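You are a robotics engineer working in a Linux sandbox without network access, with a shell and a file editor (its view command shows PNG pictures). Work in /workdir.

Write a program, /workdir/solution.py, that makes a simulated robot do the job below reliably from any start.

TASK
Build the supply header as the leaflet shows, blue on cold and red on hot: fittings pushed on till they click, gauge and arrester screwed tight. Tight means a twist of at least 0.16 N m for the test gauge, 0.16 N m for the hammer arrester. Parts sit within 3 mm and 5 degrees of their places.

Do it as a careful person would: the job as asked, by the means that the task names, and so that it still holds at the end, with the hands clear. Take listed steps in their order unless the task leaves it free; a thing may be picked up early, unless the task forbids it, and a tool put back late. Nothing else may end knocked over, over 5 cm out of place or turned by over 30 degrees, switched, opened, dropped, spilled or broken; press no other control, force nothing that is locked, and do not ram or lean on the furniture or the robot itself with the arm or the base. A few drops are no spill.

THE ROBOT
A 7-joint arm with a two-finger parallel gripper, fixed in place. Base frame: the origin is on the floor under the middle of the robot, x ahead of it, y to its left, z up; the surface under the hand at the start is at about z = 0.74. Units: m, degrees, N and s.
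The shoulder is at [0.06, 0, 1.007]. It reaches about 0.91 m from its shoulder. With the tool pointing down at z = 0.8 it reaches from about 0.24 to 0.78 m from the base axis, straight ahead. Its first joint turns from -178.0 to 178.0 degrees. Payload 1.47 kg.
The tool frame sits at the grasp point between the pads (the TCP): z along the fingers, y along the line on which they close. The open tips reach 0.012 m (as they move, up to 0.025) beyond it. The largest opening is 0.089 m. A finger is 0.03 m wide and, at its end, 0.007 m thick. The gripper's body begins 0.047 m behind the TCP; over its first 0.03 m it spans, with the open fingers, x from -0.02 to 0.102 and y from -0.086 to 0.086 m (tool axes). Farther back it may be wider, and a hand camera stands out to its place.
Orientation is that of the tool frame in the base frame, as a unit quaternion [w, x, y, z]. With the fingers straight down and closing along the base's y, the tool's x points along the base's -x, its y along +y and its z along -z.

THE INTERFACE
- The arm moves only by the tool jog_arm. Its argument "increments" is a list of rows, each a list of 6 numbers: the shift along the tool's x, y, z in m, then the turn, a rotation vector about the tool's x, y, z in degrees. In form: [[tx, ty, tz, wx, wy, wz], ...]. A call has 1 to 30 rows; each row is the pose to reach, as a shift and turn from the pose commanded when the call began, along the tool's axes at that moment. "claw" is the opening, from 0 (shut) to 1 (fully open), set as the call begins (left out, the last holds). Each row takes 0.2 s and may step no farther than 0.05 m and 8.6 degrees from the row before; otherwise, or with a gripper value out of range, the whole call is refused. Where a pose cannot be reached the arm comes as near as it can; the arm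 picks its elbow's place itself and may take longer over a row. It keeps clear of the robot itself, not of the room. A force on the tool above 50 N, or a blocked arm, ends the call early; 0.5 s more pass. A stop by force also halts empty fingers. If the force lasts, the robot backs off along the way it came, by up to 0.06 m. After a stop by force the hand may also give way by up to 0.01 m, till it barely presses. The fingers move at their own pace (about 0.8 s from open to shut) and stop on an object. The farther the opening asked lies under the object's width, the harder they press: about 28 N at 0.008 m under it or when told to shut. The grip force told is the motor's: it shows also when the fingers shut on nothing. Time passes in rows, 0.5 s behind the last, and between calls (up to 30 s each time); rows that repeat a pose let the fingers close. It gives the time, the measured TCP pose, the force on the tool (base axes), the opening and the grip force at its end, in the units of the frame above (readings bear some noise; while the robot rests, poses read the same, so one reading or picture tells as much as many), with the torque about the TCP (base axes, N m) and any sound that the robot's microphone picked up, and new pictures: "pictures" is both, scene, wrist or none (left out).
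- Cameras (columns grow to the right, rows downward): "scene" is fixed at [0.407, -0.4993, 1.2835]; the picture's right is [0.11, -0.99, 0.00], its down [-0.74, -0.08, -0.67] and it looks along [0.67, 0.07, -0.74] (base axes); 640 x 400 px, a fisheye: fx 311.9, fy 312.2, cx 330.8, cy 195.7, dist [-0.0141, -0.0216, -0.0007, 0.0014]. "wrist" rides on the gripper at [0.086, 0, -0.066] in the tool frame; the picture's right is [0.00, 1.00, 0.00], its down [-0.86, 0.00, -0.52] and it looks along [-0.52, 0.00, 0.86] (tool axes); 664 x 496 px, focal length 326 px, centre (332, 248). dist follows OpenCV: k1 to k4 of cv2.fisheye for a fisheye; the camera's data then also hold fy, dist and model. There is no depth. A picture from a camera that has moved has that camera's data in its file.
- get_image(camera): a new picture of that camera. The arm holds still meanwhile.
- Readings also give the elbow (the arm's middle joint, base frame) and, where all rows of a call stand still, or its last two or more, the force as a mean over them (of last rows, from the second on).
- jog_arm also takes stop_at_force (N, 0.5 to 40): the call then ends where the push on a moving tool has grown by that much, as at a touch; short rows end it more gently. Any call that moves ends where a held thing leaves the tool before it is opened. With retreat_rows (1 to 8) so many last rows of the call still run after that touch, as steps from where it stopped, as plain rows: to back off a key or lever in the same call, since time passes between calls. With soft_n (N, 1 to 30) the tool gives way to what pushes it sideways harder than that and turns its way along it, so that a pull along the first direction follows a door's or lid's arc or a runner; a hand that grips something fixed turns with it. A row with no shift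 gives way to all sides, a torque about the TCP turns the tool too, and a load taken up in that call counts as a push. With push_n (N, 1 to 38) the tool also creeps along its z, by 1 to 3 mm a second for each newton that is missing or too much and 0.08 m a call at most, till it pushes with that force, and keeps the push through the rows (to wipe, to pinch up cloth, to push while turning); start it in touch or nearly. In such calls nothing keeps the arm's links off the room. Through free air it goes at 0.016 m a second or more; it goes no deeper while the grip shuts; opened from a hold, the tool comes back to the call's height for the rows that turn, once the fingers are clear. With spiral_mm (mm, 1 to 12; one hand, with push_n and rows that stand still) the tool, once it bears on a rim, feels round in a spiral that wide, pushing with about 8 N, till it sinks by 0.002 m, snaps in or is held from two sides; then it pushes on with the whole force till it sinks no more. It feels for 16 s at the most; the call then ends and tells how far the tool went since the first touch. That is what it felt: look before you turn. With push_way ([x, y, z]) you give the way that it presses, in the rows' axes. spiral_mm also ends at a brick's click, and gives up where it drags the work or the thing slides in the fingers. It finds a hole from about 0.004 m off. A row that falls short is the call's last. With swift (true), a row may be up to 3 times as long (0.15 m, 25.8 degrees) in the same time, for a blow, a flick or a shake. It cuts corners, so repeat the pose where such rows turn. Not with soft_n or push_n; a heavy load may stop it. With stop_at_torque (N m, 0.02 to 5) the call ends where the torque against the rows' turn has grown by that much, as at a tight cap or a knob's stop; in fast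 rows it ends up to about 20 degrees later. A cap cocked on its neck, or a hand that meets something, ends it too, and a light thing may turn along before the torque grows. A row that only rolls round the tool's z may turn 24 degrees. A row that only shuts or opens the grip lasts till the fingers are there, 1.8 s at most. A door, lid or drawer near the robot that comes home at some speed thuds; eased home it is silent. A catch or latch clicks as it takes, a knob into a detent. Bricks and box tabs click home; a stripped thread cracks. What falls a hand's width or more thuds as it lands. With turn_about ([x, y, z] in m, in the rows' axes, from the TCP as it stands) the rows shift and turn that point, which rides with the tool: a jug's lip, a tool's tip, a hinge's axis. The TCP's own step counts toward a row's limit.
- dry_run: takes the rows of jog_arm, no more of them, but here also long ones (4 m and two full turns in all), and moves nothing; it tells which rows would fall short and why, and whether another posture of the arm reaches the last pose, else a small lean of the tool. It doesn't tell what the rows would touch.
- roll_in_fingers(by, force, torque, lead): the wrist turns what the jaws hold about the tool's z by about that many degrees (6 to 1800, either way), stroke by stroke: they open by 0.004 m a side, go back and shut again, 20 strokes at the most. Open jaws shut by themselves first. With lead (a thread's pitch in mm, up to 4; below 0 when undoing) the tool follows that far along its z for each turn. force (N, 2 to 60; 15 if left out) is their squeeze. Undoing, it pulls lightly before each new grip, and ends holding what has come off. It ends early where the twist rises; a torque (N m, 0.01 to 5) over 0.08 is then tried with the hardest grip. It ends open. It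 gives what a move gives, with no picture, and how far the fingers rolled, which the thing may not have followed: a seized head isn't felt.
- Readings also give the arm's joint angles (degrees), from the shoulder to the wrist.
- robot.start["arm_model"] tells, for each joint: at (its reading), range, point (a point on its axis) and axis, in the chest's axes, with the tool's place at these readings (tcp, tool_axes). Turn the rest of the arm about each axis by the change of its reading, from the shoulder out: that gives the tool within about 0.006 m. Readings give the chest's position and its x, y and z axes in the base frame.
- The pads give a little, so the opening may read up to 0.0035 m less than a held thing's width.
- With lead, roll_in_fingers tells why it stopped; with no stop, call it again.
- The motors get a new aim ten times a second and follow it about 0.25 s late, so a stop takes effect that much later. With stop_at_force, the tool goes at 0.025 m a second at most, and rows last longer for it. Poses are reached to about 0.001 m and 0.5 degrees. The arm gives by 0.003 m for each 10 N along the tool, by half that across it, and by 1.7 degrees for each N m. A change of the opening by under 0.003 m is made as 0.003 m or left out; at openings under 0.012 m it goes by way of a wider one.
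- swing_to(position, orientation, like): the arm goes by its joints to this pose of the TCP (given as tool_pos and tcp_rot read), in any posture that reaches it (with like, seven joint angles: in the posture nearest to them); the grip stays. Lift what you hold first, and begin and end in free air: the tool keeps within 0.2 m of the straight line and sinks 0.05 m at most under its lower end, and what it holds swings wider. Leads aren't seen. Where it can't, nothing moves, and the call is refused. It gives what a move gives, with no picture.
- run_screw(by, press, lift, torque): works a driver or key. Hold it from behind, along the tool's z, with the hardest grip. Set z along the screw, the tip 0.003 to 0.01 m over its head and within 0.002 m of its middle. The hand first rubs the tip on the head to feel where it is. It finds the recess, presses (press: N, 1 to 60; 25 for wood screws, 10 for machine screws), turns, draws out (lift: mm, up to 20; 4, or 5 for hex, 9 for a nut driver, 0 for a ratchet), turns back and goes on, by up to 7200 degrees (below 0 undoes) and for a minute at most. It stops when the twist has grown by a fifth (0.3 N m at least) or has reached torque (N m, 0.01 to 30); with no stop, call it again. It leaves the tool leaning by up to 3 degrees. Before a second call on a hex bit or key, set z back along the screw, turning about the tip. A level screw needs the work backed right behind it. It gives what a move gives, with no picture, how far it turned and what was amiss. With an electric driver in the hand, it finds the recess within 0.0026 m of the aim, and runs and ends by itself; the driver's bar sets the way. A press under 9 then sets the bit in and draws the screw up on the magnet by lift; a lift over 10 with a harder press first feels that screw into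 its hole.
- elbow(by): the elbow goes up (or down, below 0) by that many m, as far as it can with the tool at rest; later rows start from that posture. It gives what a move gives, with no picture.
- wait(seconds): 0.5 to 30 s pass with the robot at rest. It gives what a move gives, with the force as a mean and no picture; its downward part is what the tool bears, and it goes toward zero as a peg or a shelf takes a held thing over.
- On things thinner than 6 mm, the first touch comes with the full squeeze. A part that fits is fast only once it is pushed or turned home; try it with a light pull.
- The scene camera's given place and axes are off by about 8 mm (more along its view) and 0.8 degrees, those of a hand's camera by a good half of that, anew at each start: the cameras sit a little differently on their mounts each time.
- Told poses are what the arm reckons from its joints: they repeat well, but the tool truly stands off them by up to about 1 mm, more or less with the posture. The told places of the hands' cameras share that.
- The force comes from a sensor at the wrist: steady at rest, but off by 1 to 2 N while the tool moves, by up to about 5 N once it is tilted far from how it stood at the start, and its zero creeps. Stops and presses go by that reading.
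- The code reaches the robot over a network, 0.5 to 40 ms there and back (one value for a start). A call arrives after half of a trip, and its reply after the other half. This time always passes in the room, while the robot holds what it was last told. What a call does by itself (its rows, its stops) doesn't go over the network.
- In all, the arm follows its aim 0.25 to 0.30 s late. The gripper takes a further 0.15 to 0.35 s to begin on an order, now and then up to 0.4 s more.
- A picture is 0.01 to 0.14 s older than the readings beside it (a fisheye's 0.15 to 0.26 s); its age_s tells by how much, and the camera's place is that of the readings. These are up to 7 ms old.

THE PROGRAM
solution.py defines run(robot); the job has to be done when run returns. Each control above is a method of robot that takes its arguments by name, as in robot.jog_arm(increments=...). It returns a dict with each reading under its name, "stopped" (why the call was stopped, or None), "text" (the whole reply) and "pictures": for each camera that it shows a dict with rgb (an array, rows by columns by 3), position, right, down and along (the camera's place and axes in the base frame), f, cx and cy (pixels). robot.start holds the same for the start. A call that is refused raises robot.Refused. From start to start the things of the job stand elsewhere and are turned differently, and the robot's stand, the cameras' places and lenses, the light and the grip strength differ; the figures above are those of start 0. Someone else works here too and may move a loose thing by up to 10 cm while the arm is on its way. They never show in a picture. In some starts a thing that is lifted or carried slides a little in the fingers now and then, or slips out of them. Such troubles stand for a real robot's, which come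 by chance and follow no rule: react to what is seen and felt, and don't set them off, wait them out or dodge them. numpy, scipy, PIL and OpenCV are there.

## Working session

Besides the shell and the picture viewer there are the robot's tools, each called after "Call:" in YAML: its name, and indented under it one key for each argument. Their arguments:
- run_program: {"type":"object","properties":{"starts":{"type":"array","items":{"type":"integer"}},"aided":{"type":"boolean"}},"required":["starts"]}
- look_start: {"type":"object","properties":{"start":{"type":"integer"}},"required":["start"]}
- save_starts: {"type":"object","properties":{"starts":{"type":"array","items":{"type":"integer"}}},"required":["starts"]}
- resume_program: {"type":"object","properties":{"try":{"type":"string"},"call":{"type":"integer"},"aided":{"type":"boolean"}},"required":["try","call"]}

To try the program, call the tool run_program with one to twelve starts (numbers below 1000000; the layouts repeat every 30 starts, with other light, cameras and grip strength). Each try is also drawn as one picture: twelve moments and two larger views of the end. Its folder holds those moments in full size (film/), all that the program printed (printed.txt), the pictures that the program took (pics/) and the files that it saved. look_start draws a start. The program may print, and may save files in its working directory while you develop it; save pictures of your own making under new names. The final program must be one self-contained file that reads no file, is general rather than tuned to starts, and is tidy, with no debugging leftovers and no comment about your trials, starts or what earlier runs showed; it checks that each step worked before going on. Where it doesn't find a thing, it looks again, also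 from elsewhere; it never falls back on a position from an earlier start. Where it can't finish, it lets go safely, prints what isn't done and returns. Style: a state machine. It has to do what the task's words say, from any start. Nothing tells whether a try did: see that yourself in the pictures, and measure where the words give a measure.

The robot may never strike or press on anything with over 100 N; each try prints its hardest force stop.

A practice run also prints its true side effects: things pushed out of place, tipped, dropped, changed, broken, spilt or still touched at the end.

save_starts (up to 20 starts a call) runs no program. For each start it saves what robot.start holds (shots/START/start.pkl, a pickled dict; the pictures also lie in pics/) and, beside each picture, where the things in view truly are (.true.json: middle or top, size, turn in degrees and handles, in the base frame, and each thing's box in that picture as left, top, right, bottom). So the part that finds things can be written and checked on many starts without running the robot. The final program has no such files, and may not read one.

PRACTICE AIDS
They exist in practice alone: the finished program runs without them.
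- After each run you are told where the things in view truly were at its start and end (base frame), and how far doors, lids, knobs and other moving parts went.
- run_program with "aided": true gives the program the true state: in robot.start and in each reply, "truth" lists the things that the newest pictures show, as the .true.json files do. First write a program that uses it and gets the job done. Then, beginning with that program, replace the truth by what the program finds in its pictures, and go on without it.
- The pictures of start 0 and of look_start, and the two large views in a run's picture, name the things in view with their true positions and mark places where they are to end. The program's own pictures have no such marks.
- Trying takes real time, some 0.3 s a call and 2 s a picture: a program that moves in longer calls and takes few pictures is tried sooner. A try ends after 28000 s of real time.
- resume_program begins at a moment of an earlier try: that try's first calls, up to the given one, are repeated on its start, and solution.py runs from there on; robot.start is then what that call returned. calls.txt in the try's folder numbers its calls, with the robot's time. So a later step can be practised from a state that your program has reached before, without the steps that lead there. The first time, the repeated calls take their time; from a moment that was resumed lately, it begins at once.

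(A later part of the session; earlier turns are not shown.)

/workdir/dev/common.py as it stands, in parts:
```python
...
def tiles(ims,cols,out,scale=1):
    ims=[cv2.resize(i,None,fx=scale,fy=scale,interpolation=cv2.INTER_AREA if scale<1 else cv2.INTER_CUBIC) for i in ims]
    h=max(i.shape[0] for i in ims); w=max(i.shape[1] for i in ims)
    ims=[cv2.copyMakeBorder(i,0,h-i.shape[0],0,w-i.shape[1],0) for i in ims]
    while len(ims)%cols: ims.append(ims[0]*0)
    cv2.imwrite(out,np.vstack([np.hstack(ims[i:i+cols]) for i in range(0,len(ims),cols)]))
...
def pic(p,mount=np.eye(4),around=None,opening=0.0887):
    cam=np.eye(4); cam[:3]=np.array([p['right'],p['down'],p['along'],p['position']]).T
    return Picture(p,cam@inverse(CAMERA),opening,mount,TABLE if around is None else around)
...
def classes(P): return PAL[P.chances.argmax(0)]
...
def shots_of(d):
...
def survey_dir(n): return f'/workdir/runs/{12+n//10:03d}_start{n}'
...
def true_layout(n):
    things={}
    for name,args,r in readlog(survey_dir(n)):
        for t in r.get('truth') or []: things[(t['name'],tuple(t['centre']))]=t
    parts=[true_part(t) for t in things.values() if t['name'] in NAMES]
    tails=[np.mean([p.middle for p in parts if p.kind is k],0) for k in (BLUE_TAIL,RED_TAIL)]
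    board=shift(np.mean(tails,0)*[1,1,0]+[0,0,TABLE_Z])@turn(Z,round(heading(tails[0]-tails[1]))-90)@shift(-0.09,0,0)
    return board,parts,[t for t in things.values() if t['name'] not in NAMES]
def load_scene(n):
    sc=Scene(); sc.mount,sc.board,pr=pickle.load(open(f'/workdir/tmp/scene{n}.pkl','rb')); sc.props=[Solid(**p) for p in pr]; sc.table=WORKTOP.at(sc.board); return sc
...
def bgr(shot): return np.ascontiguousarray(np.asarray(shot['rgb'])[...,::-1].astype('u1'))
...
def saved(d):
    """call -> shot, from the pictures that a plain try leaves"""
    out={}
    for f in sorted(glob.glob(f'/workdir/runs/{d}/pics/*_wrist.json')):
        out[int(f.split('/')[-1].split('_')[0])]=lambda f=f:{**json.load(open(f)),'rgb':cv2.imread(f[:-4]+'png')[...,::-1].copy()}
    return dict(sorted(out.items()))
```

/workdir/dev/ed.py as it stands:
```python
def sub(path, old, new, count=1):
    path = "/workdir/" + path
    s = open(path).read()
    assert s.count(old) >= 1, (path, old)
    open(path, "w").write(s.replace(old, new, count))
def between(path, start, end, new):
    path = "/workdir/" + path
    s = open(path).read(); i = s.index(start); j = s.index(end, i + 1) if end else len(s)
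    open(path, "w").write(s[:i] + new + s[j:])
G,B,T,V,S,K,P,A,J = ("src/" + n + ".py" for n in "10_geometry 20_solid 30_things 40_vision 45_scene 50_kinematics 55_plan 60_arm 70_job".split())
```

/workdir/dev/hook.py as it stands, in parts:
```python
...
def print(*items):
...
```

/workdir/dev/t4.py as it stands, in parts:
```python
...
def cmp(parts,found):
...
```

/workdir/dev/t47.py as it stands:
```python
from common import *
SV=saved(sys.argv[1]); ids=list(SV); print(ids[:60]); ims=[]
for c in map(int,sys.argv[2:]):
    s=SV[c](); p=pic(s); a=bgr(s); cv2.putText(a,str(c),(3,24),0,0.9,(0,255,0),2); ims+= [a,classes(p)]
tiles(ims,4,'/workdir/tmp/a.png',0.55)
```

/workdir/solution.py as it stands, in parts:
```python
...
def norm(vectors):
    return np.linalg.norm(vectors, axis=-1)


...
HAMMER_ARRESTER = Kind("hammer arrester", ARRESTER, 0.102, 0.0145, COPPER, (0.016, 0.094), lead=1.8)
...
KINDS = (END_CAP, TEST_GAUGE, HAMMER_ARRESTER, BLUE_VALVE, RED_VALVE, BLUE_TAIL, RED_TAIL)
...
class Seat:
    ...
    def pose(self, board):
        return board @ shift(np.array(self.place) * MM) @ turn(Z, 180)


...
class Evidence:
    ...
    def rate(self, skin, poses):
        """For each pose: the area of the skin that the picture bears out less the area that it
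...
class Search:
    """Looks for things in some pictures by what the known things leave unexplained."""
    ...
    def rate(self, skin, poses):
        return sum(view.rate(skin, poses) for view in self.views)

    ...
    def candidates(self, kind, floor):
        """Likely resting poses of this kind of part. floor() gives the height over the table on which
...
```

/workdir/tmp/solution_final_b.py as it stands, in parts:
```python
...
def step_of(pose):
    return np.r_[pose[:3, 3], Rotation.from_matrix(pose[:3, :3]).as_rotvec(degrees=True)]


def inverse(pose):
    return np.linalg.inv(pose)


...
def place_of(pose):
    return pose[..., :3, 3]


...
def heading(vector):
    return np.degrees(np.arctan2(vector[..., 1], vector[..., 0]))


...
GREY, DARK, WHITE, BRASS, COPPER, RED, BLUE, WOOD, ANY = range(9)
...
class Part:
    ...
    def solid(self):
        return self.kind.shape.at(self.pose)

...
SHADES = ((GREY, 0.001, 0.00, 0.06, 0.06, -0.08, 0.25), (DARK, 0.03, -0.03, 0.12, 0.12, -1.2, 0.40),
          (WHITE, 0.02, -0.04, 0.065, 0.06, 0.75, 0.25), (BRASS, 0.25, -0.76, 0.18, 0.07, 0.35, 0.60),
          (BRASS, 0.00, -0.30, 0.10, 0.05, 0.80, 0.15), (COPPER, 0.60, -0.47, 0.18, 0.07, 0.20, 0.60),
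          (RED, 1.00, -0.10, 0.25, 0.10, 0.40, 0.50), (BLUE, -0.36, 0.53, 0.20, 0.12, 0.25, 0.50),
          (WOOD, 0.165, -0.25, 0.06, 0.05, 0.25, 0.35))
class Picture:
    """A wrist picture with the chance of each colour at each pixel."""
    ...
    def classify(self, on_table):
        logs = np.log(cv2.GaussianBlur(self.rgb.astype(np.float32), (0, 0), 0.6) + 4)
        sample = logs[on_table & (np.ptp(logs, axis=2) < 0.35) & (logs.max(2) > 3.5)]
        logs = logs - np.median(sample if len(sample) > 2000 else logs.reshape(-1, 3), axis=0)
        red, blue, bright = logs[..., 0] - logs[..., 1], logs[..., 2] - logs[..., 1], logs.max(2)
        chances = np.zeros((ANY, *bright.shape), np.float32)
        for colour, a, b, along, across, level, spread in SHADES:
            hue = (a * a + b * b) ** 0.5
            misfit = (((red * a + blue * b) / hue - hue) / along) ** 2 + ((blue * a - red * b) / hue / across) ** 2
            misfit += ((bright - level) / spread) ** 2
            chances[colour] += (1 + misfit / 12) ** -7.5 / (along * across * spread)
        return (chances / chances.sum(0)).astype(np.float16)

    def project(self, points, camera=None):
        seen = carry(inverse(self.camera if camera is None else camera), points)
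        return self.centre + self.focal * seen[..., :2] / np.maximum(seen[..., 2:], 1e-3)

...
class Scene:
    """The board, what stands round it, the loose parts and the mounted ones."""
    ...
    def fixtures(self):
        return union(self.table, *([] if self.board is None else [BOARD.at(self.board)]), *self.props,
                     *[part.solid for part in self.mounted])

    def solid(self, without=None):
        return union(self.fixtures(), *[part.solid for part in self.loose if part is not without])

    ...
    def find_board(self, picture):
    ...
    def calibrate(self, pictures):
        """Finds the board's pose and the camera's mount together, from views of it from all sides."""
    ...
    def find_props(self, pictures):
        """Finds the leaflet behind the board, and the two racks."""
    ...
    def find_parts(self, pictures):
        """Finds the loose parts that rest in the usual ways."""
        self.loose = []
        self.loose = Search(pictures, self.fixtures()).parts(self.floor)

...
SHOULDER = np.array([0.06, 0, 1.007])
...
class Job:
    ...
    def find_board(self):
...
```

```bash
cd /workdir/dev; export OMP_NUM_THREADS=1 OPENBLAS_NUM_THREADS=1; python - <<'EOF'
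from ed import *
sub(V,'''        logs = np.log(cv2.GaussianBlur(self.rgb.astype(np.float32), (0, 0), 0.6) + 4)
        sample = logs[on_table & (np.ptp(logs, axis=2) < 0.35) & (logs.max(2) > 3.5)]
''','''        smooth = cv2.GaussianBlur(self.rgb.astype(np.float32), (0, 0), 0.6)
        logs, burnt_out = np.log(smooth + 4), np.clip((smooth.min(2) - 232) / 14, 0, 1)
        sample = logs[on_table & (np.ptp(logs, axis=2) < 0.35) & (logs.max(2) > 3.5) & (burnt_out == 0)]
''')
sub(V,'''        return (chances / chances.sum(0)).astype(np.float16)
''','''        chances *= (1 - burnt_out) / chances.sum(0)
        chances[WHITE] += burnt_out
        return chances.astype(np.float16)
''')
EOF
cat > t50.py <<'EOF'
import sys; A=sys.argv[1:]; sys.argv=['']
from t4 import *
SV=saved('031_start114'); board,parts,oth=true_layout(24); S.trace=lambda *a:print('   ',*a)
ids=list(SV)[1:]
for k in range(4):
    first,*views=ids[10*k:10*k+10]; sc=Scene(); mk=lambda c:pic(SV[c](),sc.mount,sc.solid())
    print(k,first,sc.find_board(mk(first)),sc.calibrate([mk(c) for c in views[1:4]+views[5:]]),end=' ')
    Ps=[mk(c) for c in views]; ok=sc.find_props(Ps); print(ok,end=' ')
    if ok: sc.find_parts(Ps); print(len(sc.loose),*cmp(parts,sc.loose))
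pickle.dump((sc.mount,sc.board,[vars(p) for p in sc.props]),open('/workdir/tmp/scene114.pkl','wb'))
print(ids[40:75])
EOF
python t50.py; python t47.py 031_start114 23 35 40 257 271 281 >/dev/null
```

```text
0 4 True True True 16 [2.7 1. ] []
1 57 True True True 16 [3.  1.5] []
2 110 True True True 15 [3.6 2. ] ['MISS end cap [0.54 0.44 0.75]']
3 157 True True True 16 [2.6 1. ] []
[204, 209, 212, 216, 223, 228, 231, 235, 244, 257, 271, 281, 295, 308, 322, 334, 357, 368, 381, 385, 390, 394, 398, 402, 408, 412, 417, 421, 427, 431, 438, 442, 448, 452, 459]
```

View /workdir/tmp/a.png

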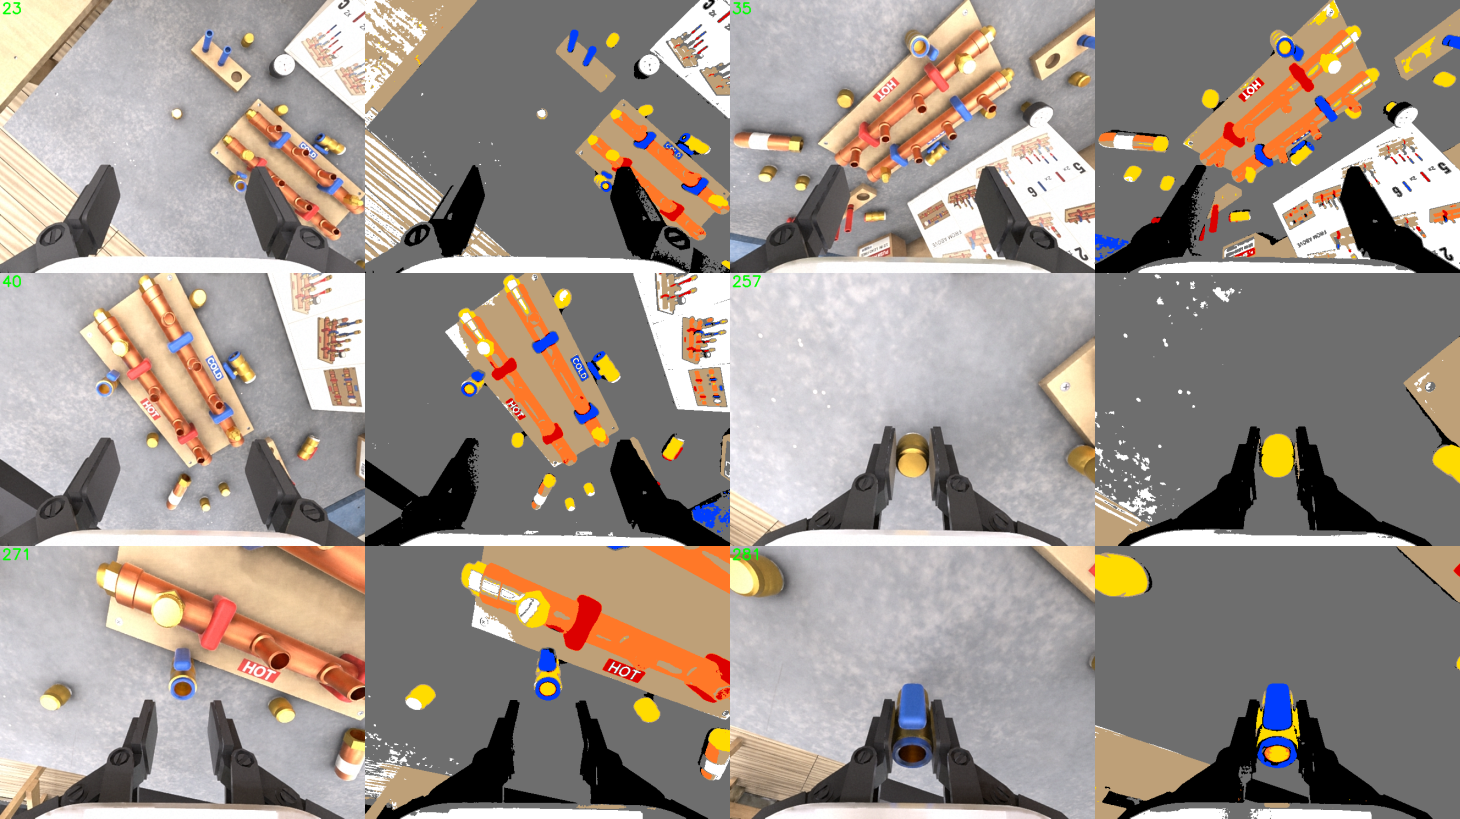

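```bash
cd /workdir/dev; export OMP_NUM_THREADS=1 OPENBLAS_NUM_THREADS=1; cat > t51.py <<'EOF'
# survey with changed exposure: t51.py level layouts...
import sys; A=sys.argv[1:]; sys.argv=['']
from t4 import *
for n in map(int,A[1:]):
    board,parts,oth=true_layout(n); sh=shots_of(survey_dir(n)); sc=Scene()
    gain=float(A[0])/np.median([np.median(s[0]['rgb'][150:300,200:460].max(2)) for s in sh[:6]]) if A[0]!='0' else 1
    for s in sh: s[0]['rgb']=(s[0]['rgb']*gain).clip(0,255).astype('u1')
    mk=lambda i:Picture(*sh[i][:3],sc.mount,sc.fixtures())
    if not any(sc.find_board(mk(i)) for i in (2,3,1,4,0,5)): print(n,'NOBOARD'); continue
    az=heading(place_of(board)-SHOULDER); ok=sc.calibrate([mk(i) for i in range(10) if i>5 or abs(-75+30*i-az)<50]); e=step_of(inverse(board)@sc.board)
    Ps=[mk(i) for i in range(10) if i>5 or abs(-75+30*i-az)<62]; ok2=sc.find_props(Ps); sc.find_parts(Ps)
    print(n,round(gain,2),ok,ok2,(e[[0,1,5]]*[1000,1000,1]).round(1),(step_of(inverse(load_scene(n).mount)@sc.mount)*[1000,1000,1000,1,1,1]).round(1),*cmp(parts,sc.loose),flush=True)
EOF
(timeout 570 python t51.py 70 $(seq 0 2 28) > ../tmp/dark.txt 2>&1 &); timeout 570 python t51.py 190 $(seq 0 29) > ../tmp/bright.txt 2>&1; cut -c1-230 ../tmp/bright.txt; echo; cut -c1-230 ../tmp/dark.txt
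```

```text
0 1.74 True True [-0.7  0.6  0.1] [ 0.   0.1  0.2  0.  -0.   0. ] [3.7 1. ] []
1 1.51 True True [-0.5 -0.5 -0. ] [ 0.1 -0.1 -0.1 -0.  -0.  -0. ] [3.1 1. ] ['BAD end cap [ 0.45 -0.18  0.75] as end cap d2 a90 l0']
2 1.46 True True [0.2 1.1 0.1] [-0.2 -0.1  0.1 -0.   0.   0. ] [3. 1.] ['MISS end cap [0.4  0.02 0.75]', 'MISS hammer arrester [ 0.64 -0.44  0.75]']
3 1.63 True True [0.5 0.2 0.1] [-0.1  0.1  0.1  0.   0.   0. ] [3.3 1.5] []
4 1.37 True True [ 1.  -0.5 -0. ] [-0.1  0.  -0.   0.   0.   0. ] [3.5 2.5] []
5 1.56 True True [ 0.6 -0.4 -0. ] [ 0.   0.1  0.1  0.  -0.  -0. ] [2.5 1.5] []
6 1.32 True True [0.4 1.  0. ] [-0.  -0.1 -0.1 -0.   0.  -0. ] [2.5 1.5] []
7 1.46 True True [ 0.2 -0.2 -0.1] [-0.  -0.1  0.1 -0.   0.  -0. ] [2.5 0.5] []
8 1.73 True True [ 0.2 -0.4 -0.1] [ 0.  -0.1  0.  -0.  -0.  -0. ] [2.5 1. ] []
9 1.71 True True [ 0.1 -0.1  0. ] [-0.1 -0.   0.1 -0.   0.  -0. ] [2.9 1. ] ['MISS end cap [ 0.49 -0.24  0.75]']
10 1.83 True True [-0.2 -0.8 -0.1] [ 0.1  0.   0.  -0.  -0.  -0. ] [2.5 1. ] []
11 1.55 True True [0.7 1.7 0.2] [ 0.  -0.1 -0.  -0.  -0.  -0. ] [3.6 2.5] []
12 1.56 True True [-0.1 -0.2 -0. ] [-0.2 -0.  -0.  -0.   0.   0. ] [2.1 2. ] []
13 1.4 True True [0.5 0.1 0. ] [-0.1 -0.   0.  -0.   0.   0. ] [2.2 1. ] []
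14 1.49 True True [-0.8  0.3 -0. ] [ 0.  -0.1  0.1 -0.  -0.  -0. ] [2.7 1.5] ['MISS end cap [0.6  0.4  0.75]', 'MISS hammer arrester [ 0.43 -0.34  0.75]']
15 1.39 True True [-0.5 -0.7 -0.1] [-0.1  0.1  0.   0.   0.  -0. ] [2.6 1.5] []
16 1.89 True True [ 1.5 -0.3 -0.1] [-0.1  0.2  0.1  0.   0.   0. ] [3.5 1. ] []
17 1.77 True True [0.1 0.4 0. ] [-0.1 -0.   0.1 -0.   0.   0. ] [2.8 2.5] []
18 1.6 True True [-0.5  0.6  0.1] [-0.1 -0.   0.2  0.   0.   0. ] [2.7 2.5] ['MISS end cap [0.53 0.43 0.75]', 'BAD end cap [ 0.45 -0.26  0.75] as end cap d3 a90 l0', 'MISS end cap [ 0.47 -0.19  0.75]']
19 1.7 True True [-0.6 -0.5 -0. ] [ 0.1  0.1 -0.1  0.  -0.   0. ] [2.9 1. ] []
20 1.51 True True [-0.4  0.3  0.1] [-0.1 -0.2 -0.1 -0.   0.   0. ] [2.  1.5] []
21 1.8 True True [0.1 0.2 0. ] [-0.3  0.1 -0.   0.   0.   0. ] [2.4 2. ] []
22 1.43 True True [1.9 0.1 0. ] [-0.   0.   0.1  0.   0.   0. ] [3.6 1. ] ['MISS end cap [0.61 0.32 0.75]', 'BAD end cap [ 0.43 -0.26  0.75] as end cap d3 a90 l0']
23 1.62 True True [0.2 0.7 0.1] [-0.1 -0.1  0.  -0.   0.   0. ] [3.9 1.5] []
24 1.64 True True [ 0.1 -1.2 -0.1] [-0.   0.   0.1  0.   0.  -0. ] [3.6 1. ] []
25 1.72 True True [-0.3 -0.2 -0. ] [-0.1 -0.   0.2 -0.   0.   0. ] [3.2 1. ] ['BAD end cap [0.63 0.46 0.75] as end cap d2 a90 l0']
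26 1.58 True True [1.3 0.4 0. ] [-0.   0.2  0.1  0.   0.  -0. ] [3.9 1. ] ['MISS end cap [0.49 0.22 0.75]']
27 1.5 True True [0.2 1.4 0.1] [-0.1  0.   0.2  0.   0.   0. ] [3.1 1.5] []
28 1.7 True True [ 0.6 -0.5 -0. ] [-0.1  0.1  0.1  0.   0.  -0. ] [2.6 1.5] []
29 1.6 True True [ 0.4 -0.1 -0. ] [-0.1  0.2  0.   0.   0.  -0. ] [2.3 1. ] []

0 0.64 True True [-0.7  0.6  0.1] [ 0. -0.  0.  0. -0. -0.] [3.5 1.5] []
2 0.54 True True [0.2 1.1 0.1] [-0. -0.  0.  0.  0.  0.] [3.1 2. ] []
4 0.51 True True [ 1.1 -0.5 -0. ] [-0.  -0.1  0.  -0.   0.   0. ] [3.1 2.5] []
6 0.49 True True [0.4 1.  0. ] [-0. -0.  0. -0.  0. -0.] [2.5 1.5] []
8 0.64 True True [ 0.2 -0.3 -0.1] [ 0.  0.  0.  0. -0. -0.] [2.5 0.5] []
10 0.67 True True [-0.2 -0.8 -0.1] [-0. -0. -0. -0.  0.  0.] [2.5 1. ] []
12 0.57 True True [-0.1 -0.1 -0. ] [-0. -0.  0. -0.  0.  0.] [2.1 1.5] []
14 0.55 True True [-0.8  0.3 -0. ] [ 0.  0. -0.  0.  0.  0.] [2. 1.] []
16 0.7 True True [ 1.5 -0.3 -0.1] [-0. -0.  0. -0.  0. -0.] [3.4 0.5] []
18 0.59 True True [-0.5  0.6  0.1] [-0. -0. -0. -0.  0.  0.] [2.7 2.5] []
20 0.56 True True [-0.4  0.4  0.1] [-0.  0. -0.  0.  0. -0.] [2.3 2. ] []
22 0.53 True True [1.9 0.1 0. ] [-0. -0. -0. -0.  0.  0.] [3.8 1. ] []
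24 0.6 True True [ 0.1 -1.2 -0.1] [ 0. -0. -0. -0. -0. -0.] [2.8 2. ] []
26 0.58 True True [1.2 0.4 0. ] [-0. -0. -0. -0.  0.  0.] [4.5 2.5] []
28 0.62 True True [ 0.7 -0.5 -0. ] [-0. -0. -0. -0.  0.  0.] [2.8 1.5] []
```

```bash
cd /workdir/dev; export OMP_NUM_THREADS=1 OPENBLAS_NUM_THREADS=1; cat > t52.py <<'EOF'
from common import *
ims=[]
for n,gain,at in ((18,1.6,(0.53,0.43)),(18,1.6,(0.45,-0.26)),(2,1.46,(0.4,0.02)),(2,1.46,(0.64,-0.44)),(14,1.49,(0.43,-0.34)),(22,1.43,(0.61,0.32))):
    sc=load_scene(n); row=[]
    for s in shots_of(survey_dir(n))[:10]:
        s[0]['rgb']=(s[0]['rgb']*gain).clip(0,255).astype('u1'); p=Picture(*s[:3],sc.mount,sc.solid()); u,v=p.project(np.array([[*at,0.755]]))[0].astype(int)
        if 30<u<634 and 30<v<400 and len(row)<8:
            row+=[cv2.resize(im[v-30:v+30,u-30:u+30],(150,150),interpolation=cv2.INTER_NEAREST) for im in (bgr(s[0]),classes(p))]
    ims+=row+[np.zeros((150,150,3),'u1')]*(8-len(row))
tiles(ims,8,'/workdir/tmp/a.png')
EOF
python t52.py
```

```text
(no output)
```

View /workdir/tmp/a.png

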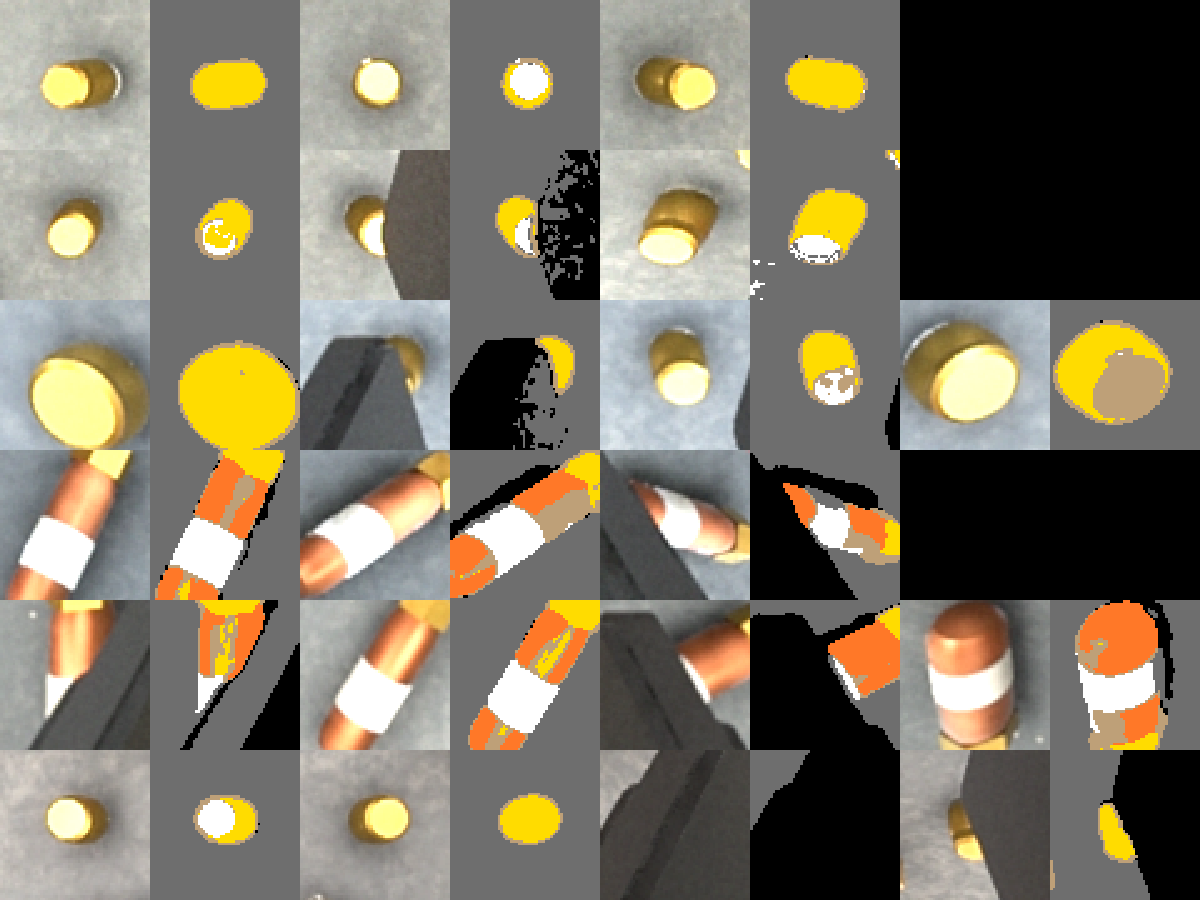

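```bash
cd /workdir/dev; export OMP_NUM_THREADS=1 OPENBLAS_NUM_THREADS=1; python - <<'EOF'
from ed import *
between(V,'    def classify','    def project','''    def classify(self, on_table):
        """Compares each pixel with the table. One that is burnt out may be brighter than it reads."""
        smooth = cv2.GaussianBlur(self.rgb.astype(np.float32), (0, 0), 0.6)
        logs, in_range = np.log(smooth + 4), np.clip((251 - smooth.max(2)) / 10, 0.01, 1)
        sample = logs[on_table & (np.ptp(logs, axis=2) < 0.35) & (logs.max(2) > 3.5) & (in_range == 1)]
        logs = logs - np.median(sample if len(sample) > 2000 else logs.reshape(-1, 3), axis=0)
        red, blue, bright = logs[..., 0] - logs[..., 1], logs[..., 2] - logs[..., 1], logs.max(2)
        chances = np.zeros((ANY, *bright.shape), np.float32)
        for colour, a, b, along, across, level, spread in SHADES:
            hue = (a * a + b * b) ** 0.5
            misfit = (((red * a + blue * b) / hue - hue) / along) ** 2 + ((blue * a - red * b) / hue / across) ** 2
            misfit += (np.maximum(bright - level, (level - bright) * in_range) / spread) ** 2
            chances[colour] += (1 + misfit / 12) ** -7.5 / (along * across * spread)
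        chances[GREY] *= in_range
        return (chances / chances.sum(0)).astype(np.float16)

''')
EOF
(timeout 570 python t51.py 0 $(seq 0 29) > ../tmp/normal.txt 2>&1 &); python t50.py | head -4; timeout 500 python t51.py 190 $(seq 0 29) > ../tmp/bright.txt 2>&1; sleep 10; wc -l ../tmp/bright.txt ../tmp/normal.txt; grep "MISS\|BAD\|EXTRA\|False\|NOB" ../tmp/bright.txt | cut -c1-230; echo normal; grep "MISS\|BAD\|EXTRA\|False\|NOB" ../tmp/normal.txt | cut -c1-230; python t52.py
```

```text
0 4 True True True 16 [3.1 3.5] []
1 57 True True True 17 [2.7 3.5] ['EXTRA end cap [0.69 0.41 0.76] t0']
2 110 True True True 17 [2.9 2. ] ['EXTRA end cap [0.69 0.41 0.76] t0']
3 157 True True True 16 [2.6 1. ] []
  30 ../tmp/bright.txt
  30 ../tmp/normal.txt
  60 total
2 1.46 True True [0.2 1.1 0.1] [-0.1 -0.   0.1 -0.   0.   0. ] [3.1 1. ] ['MISS hammer arrester [ 0.64 -0.44  0.75]']
5 1.56 True True [ 0.6 -0.4 -0. ] [ 0.   0.1  0.1  0.  -0.  -0. ] [2.5 1.5] ['EXTRA end cap [0.69 0.4  0.76] t0']
7 1.46 True False [ 0.2 -0.2 -0.1] [ 0.  -0.2  0.2 -0.  -0.  -0. ] [5.2 1.5] ['MISS blue tail [0.7  0.29 0.78]', 'EXTRA blue valve [0.69 0.27 0.77] t0', 'EXTRA end cap [0.54 0.13 0.77] t0', 'EXTRA test gauge [0.9  0.24 0.76] t90',
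9 1.71 True True [ 0.1 -0.1  0. ] [-0.1 -0.1  0.2 -0.   0.  -0. ] [2. 1.] ['EXTRA end cap [0.69 0.25 0.76] t0']
10 1.83 True True [-0.2 -0.8 -0.1] [ 0.1  0.   0.1  0.  -0.  -0. ] [2.5 2. ] ['EXTRA end cap [0.69 0.35 0.76] t0']
12 1.56 True True [-0.1 -0.2 -0. ] [-0.2  0.   0.   0.   0.   0. ] [2.1 1. ] ['EXTRA end cap [0.69 0.46 0.76] t90']
16 1.89 True True [ 1.5 -0.3 -0.1] [-0.1  0.3  0.1  0.   0.   0. ] [3.6 1. ] ['EXTRA end cap [0.69 0.45 0.76] t90', 'EXTRA test gauge [ 0.95 -0.25  0.76] t90']
18 1.6 True True [-0.5  0.6  0.1] [-0.1  0.   0.2  0.   0.   0. ] [3.3 0.5] ['EXTRA end cap [0.69 0.25 0.76] t90', 'EXTRA end cap [0.53 0.14 0.76] t90', 'EXTRA end cap [ 0.54 -0.14  0.76] t90']
19 1.7 True True [-0.6 -0.5 -0. ] [ 0.   0.1 -0.1  0.  -0.   0. ] [2.8 1. ] ['EXTRA end cap [0.69 0.45 0.76] t0']
22 1.43 True True [1.9 0.1 0. ] [-0.  -0.   0.1  0.   0.   0. ] [3.6 1. ] ['BAD end cap [ 0.43 -0.26  0.75] as end cap d3 a90 l0', 'EXTRA end cap [0.69 0.26 0.76] t0']
25 1.72 True True [-0.3 -0.2 -0. ] [-0.  -0.   0.3 -0.   0.   0. ] [3.5 1.5] ['EXTRA end cap [0.69 0.26 0.76] t0']
27 1.5 True True [0.2 1.4 0.1] [-0.1  0.   0.3  0.   0.   0. ] [3.1 1.5] ['EXTRA end cap [0.69 0.26 0.76] t90']
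29 1.6 True True [ 0.4 -0.1 -0. ] [-0.2  0.4  0.1  0.1  0.   0. ] [2. 1.] ['EXTRA end cap [0.69 0.36 0.76] t90', 'EXTRA end cap [0.54 0.22 0.76] t90']
normal
Still running in the background as job /tmp/bash_jobs.1000/1ab1657f22dc (pid 3265).
```

View /workdir/tmp/a.png

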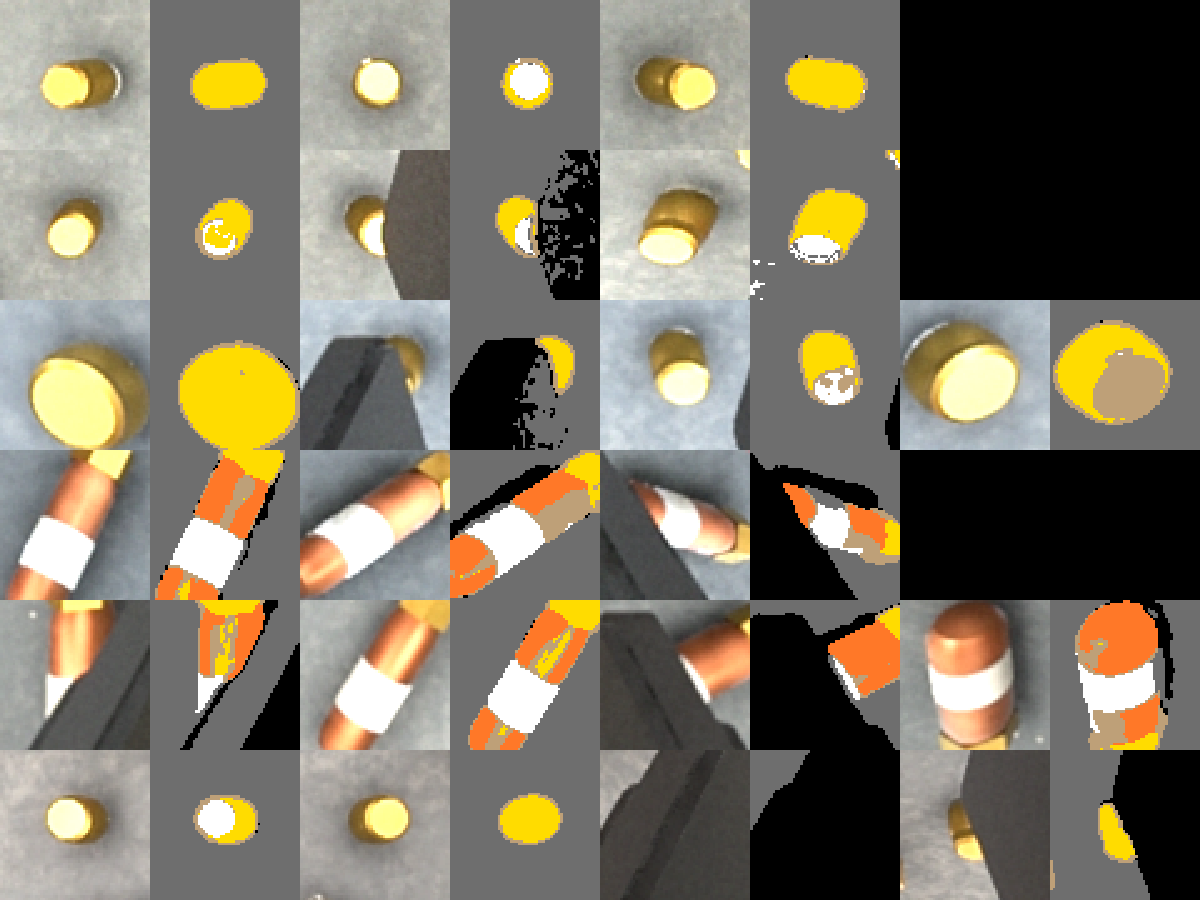

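```bash
cd /workdir/dev; export OMP_NUM_THREADS=1 OPENBLAS_NUM_THREADS=1; sleep 5; python - <<'EOF'
from ed import *
sub(V,'np.clip((251 - smooth.max(2)) / 10, 0.01, 1)','np.clip((251 - smooth[..., 1]) / 10, 0.01, 1)')
EOF
(timeout 500 python t51.py 190 $(seq 15 29) > ../tmp/bright2.txt 2>&1 &); python t50.py | head -4; timeout 450 python t51.py 190 $(seq 0 14) > ../tmp/bright.txt 2>&1; wc -l ../tmp/bright.txt ../tmp/bright2.txt; grep -h "MISS\|BAD\|EXTRA\|False\|NOB" ../tmp/bright.txt ../tmp/bright2.txt | cut -c1-230
```

```text
0 4 True True True 16 [2.8 3.5] []
1 57 True True True 16 [2.4 1.5] []
2 110 True True True 16 [3.4 2. ] []
3 157 True True True 16 [2.6 1.5] []
  15 ../tmp/bright.txt
  15 ../tmp/bright2.txt
  30 total
2 1.46 True True [0.2 1.1 0.1] [-0.1 -0.   0.1 -0.   0.   0. ] [2.6 1. ] ['MISS hammer arrester [ 0.64 -0.44  0.75]']
7 1.46 True True [ 0.2 -0.2 -0.1] [ 0.  -0.2  0.1 -0.  -0.  -0. ] [2.5 1.5] ['EXTRA end cap [0.69 0.26 0.76] t90']
14 1.49 True True [-0.8  0.3 -0. ] [ 0.  -0.1  0.1 -0.  -0.   0. ] [2.7 2.5] ['MISS hammer arrester [ 0.43 -0.34  0.75]']
22 1.43 True True [1.9 0.1 0. ] [-0.1  0.   0.1  0.   0.   0. ] [3.6 1. ] ['BAD end cap [ 0.43 -0.26  0.75] as end cap d3 a90 l0']
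```

```bash
cd /workdir/dev; export OMP_NUM_THREADS=1 OPENBLAS_NUM_THREADS=1; cat > t53.py <<'EOF'
from common import *
for n,gain in ((2,1.46),(2,1),(14,1.49),(14,1)):
    sc=load_scene(n); sh=shots_of(survey_dir(n))[:10]; a=[p for p in true_layout(n)[1] if p.kind is HAMMER_ARRESTER][0]
    for s in sh: s[0]['rgb']=(s[0]['rgb']*gain).clip(0,255).astype('u1')
    az=heading(place_of(sc.board)-SHOULDER); Ps=[Picture(*sh[i][:3],sc.mount,sc.solid()) for i in range(10) if i>5 or abs(-75+30*i-az)<62]
    se=Search(Ps,sc.fixtures()); print(n,gain,'true',(se.rate(a.kind.fine_skin,a.pose[None])[:,0]*1e6).round())
    for k in KINDS:
        for p in se.candidates(k,sc.floor):
            if norm(p.middle-a.middle)<0.06: print('   ',k.name,round(norm(p.middle-a.middle)*1000),round(p.tilt),(se.rate(k.fine_skin,p.pose[None])[:,0]*1e6).round())
EOF
python t53.py; cd ..; python - <<'EOF'
L=[l.split() for l in open('runs/031_start119/calls.txt')]
print([(l[0],l[1],l[3]) for l in L if l[3] in('wait','roll_in_fingers')])
EOF
ls runs/031_start119/pics | grep wrist.png | cut -d_ -f1 | sort -n | tr '\n' ' '
```

```text
2 1.46 true [2460. 4858.]
    end cap 41 0 [ 106. 1375.]
    end cap 43 90 [ 242. 1354.]
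    hammer arrester 26 90 [1163. 4774.]
2 1 true [3679. 4973.]
    end cap 42 90 [ 257. 1289.]
    hammer arrester 2 90 [4127. 5106.]
    hammer arrester 26 90 [2059. 4867.]
14 1.49 true [3329. 5967.]
    end cap 42 0 [ 287. 1630.]
    end cap 45 90 [ 392. 1636.]
14 1 true [4487. 6054.]
    end cap 43 0 [ 274. 1584.]
    end cap 41 90 [ 415. 1467.]
    hammer arrester 2 90 [4666. 6052.]
[('77', '124.2', 'wait'), ('130', '222.5', 'wait'), ('235', '458.0', 'roll_in_fingers'), ('236', '503.6', 'roll_in_fingers'), ('268', '618.3', 'roll_in_fingers'), ('269', '656.3', 'roll_in_fingers'), ('357', '787.6', 'wait'), ('440', '910.7', 'wait'), ('654', '1238.1', 'wait')]
000 006 011 016 020 025 030 037 042 047 052 060 075 090 100 104 109 113 121 125 130 137 147 162 166 170 175 181 185 189 194 202 215 227 239 253 266 288 301 325 338 358 370 392 408 419 423 427 431 435 439 443 447 451 458 462 466 470 478 492 496 502 506 513 517 521 525 532 544 556 569 583 597 605 615 630 641 655 668 679 692 697 712 716 719 723 729 732 736 740 748 760 774 787 800 813 820 832 847 859 872 886 894 905 926 937 957 968 989 999 1025 1037 1058 1071 1092 1104 1127 1138 
```

```bash
cd /workdir; cat /tmp/bash_jobs.1000/1ab1657f22dc/stdout | tail -50; cat /tmp/bash_jobs.1000/1ab1657f22dc/stderr | tail; ls; ls runs | tail -15; wc -l src/*; diff -r src tmp/src_final_b; cmp solution.py tmp/solution_final_b.py
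```

```text
0 4 True True True 16 [3.1 3.5] []
1 57 True True True 17 [2.7 3.5] ['EXTRA end cap [0.69 0.41 0.76] t0']
2 110 True True True 17 [2.9 2. ] ['EXTRA end cap [0.69 0.41 0.76] t0']
3 157 True True True 16 [2.6 1. ] []
  30 ../tmp/bright.txt
  30 ../tmp/normal.txt
  60 total
2 1.46 True True [0.2 1.1 0.1] [-0.1 -0.   0.1 -0.   0.   0. ] [3.1 1. ] ['MISS hammer arrester [ 0.64 -0.44  0.75]']
5 1.56 True True [ 0.6 -0.4 -0. ] [ 0.   0.1  0.1  0.  -0.  -0. ] [2.5 1.5] ['EXTRA end cap [0.69 0.4  0.76] t0']
7 1.46 True False [ 0.2 -0.2 -0.1] [ 0.  -0.2  0.2 -0.  -0.  -0. ] [5.2 1.5] ['MISS blue tail [0.7  0.29 0.78]', 'EXTRA blue valve [0.69 0.27 0.77] t0', 'EXTRA end cap [0.54 0.13 0.77] t0', 'EXTRA test gauge [0.9  0.24 0.76] t90',
9 1.71 True True [ 0.1 -0.1  0. ] [-0.1 -0.1  0.2 -0.   0.  -0. ] [2. 1.] ['EXTRA end cap [0.69 0.25 0.76] t0']
10 1.83 True True [-0.2 -0.8 -0.1] [ 0.1  0.   0.1  0.  -0.  -0. ] [2.5 2. ] ['EXTRA end cap [0.69 0.35 0.76] t0']
12 1.56 True True [-0.1 -0.2 -0. ] [-0.2  0.   0.   0.   0.   0. ] [2.1 1. ] ['EXTRA end cap [0.69 0.46 0.76] t90']
16 1.89 True True [ 1.5 -0.3 -0.1] [-0.1  0.3  0.1  0.   0.   0. ] [3.6 1. ] ['EXTRA end cap [0.69 0.45 0.76] t90', 'EXTRA test gauge [ 0.95 -0.25  0.76] t90']
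18 1.6 True True [-0.5  0.6  0.1] [-0.1  0.   0.2  0.   0.   0. ] [3.3 0.5] ['EXTRA end cap [0.69 0.25 0.76] t90', 'EXTRA end cap [0.53 0.14 0.76] t90', 'EXTRA end cap [ 0.54 -0.14  0.76] t90']
19 1.7 True True [-0.6 -0.5 -0. ] [ 0.   0.1 -0.1  0.  -0.   0. ] [2.8 1. ] ['EXTRA end cap [0.69 0.45 0.76] t0']
22 1.43 True True [1.9 0.1 0. ] [-0.  -0.   0.1  0.   0.   0. ] [3.6 1. ] ['BAD end cap [ 0.43 -0.26  0.75] as end cap d3 a90 l0', 'EXTRA end cap [0.69 0.26 0.76] t0']
25 1.72 True True [-0.3 -0.2 -0. ] [-0.  -0.   0.3 -0.   0.   0. ] [3.5 1.5] ['EXTRA end cap [0.69 0.26 0.76] t0']
27 1.5 True True [0.2 1.4 0.1] [-0.1  0.   0.3  0.   0.   0. ] [3.1 1.5] ['EXTRA end cap [0.69 0.26 0.76] t90']
29 1.6 True True [ 0.4 -0.1 -0. ] [-0.2  0.4  0.1  0.1  0.   0. ] [2. 1.] ['EXTRA end cap [0.69 0.36 0.76] t90', 'EXTRA end cap [0.54 0.22 0.76] t90']
normal
__pycache__
ba.py
build.sh
cal0.npy
cal0b.npy
dev
dump.py
dump2.py
kin.py
lib0.py
lib1.py
montage.py
ortho.py
pics
prof.py
runs
shots
show.py
solution.py
src
start0
tmp
027_start108
027_start109
028_start102
029_start102
030_start102
031_start110
031_start111
031_start112
031_start113
031_start114
031_start115
031_start116
031_start117
031_start118
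031_start119
   83 src/10_geometry.py
  150 src/20_solid.py
  149 src/30_things.py
  320 src/40_vision.py
  203 src/45_scene.py
  133 src/50_kinematics.py
  290 src/55_plan.py
  136 src/60_arm.py
  419 src/70_job.py
 1883 total
diff -r src/40_vision.py tmp/src_final_b/40_vision.py
27,30c27,28
<         """Compares each pixel with the table. One that is burnt out may be brighter than it reads."""
<         smooth = cv2.GaussianBlur(self.rgb.astype(np.float32), (0, 0), 0.6)
<         logs, in_range = np.log(smooth + 4), np.clip((251 - smooth[..., 1]) / 10, 0.01, 1)
<         sample = logs[on_table & (np.ptp(logs, axis=2) < 0.35) & (logs.max(2) > 3.5) & (in_range == 1)]
---
>         logs = np.log(cv2.GaussianBlur(self.rgb.astype(np.float32), (0, 0), 0.6) + 4)
>         sample = logs[on_table & (np.ptp(logs, axis=2) < 0.35) & (logs.max(2) > 3.5)]
37c35
<             misfit += (np.maximum(bright - level, (level - bright) * in_range) / spread) ** 2
---
>             misfit += ((bright - level) / spread) ** 2
39d36
<         chances[GREY] *= in_range
```

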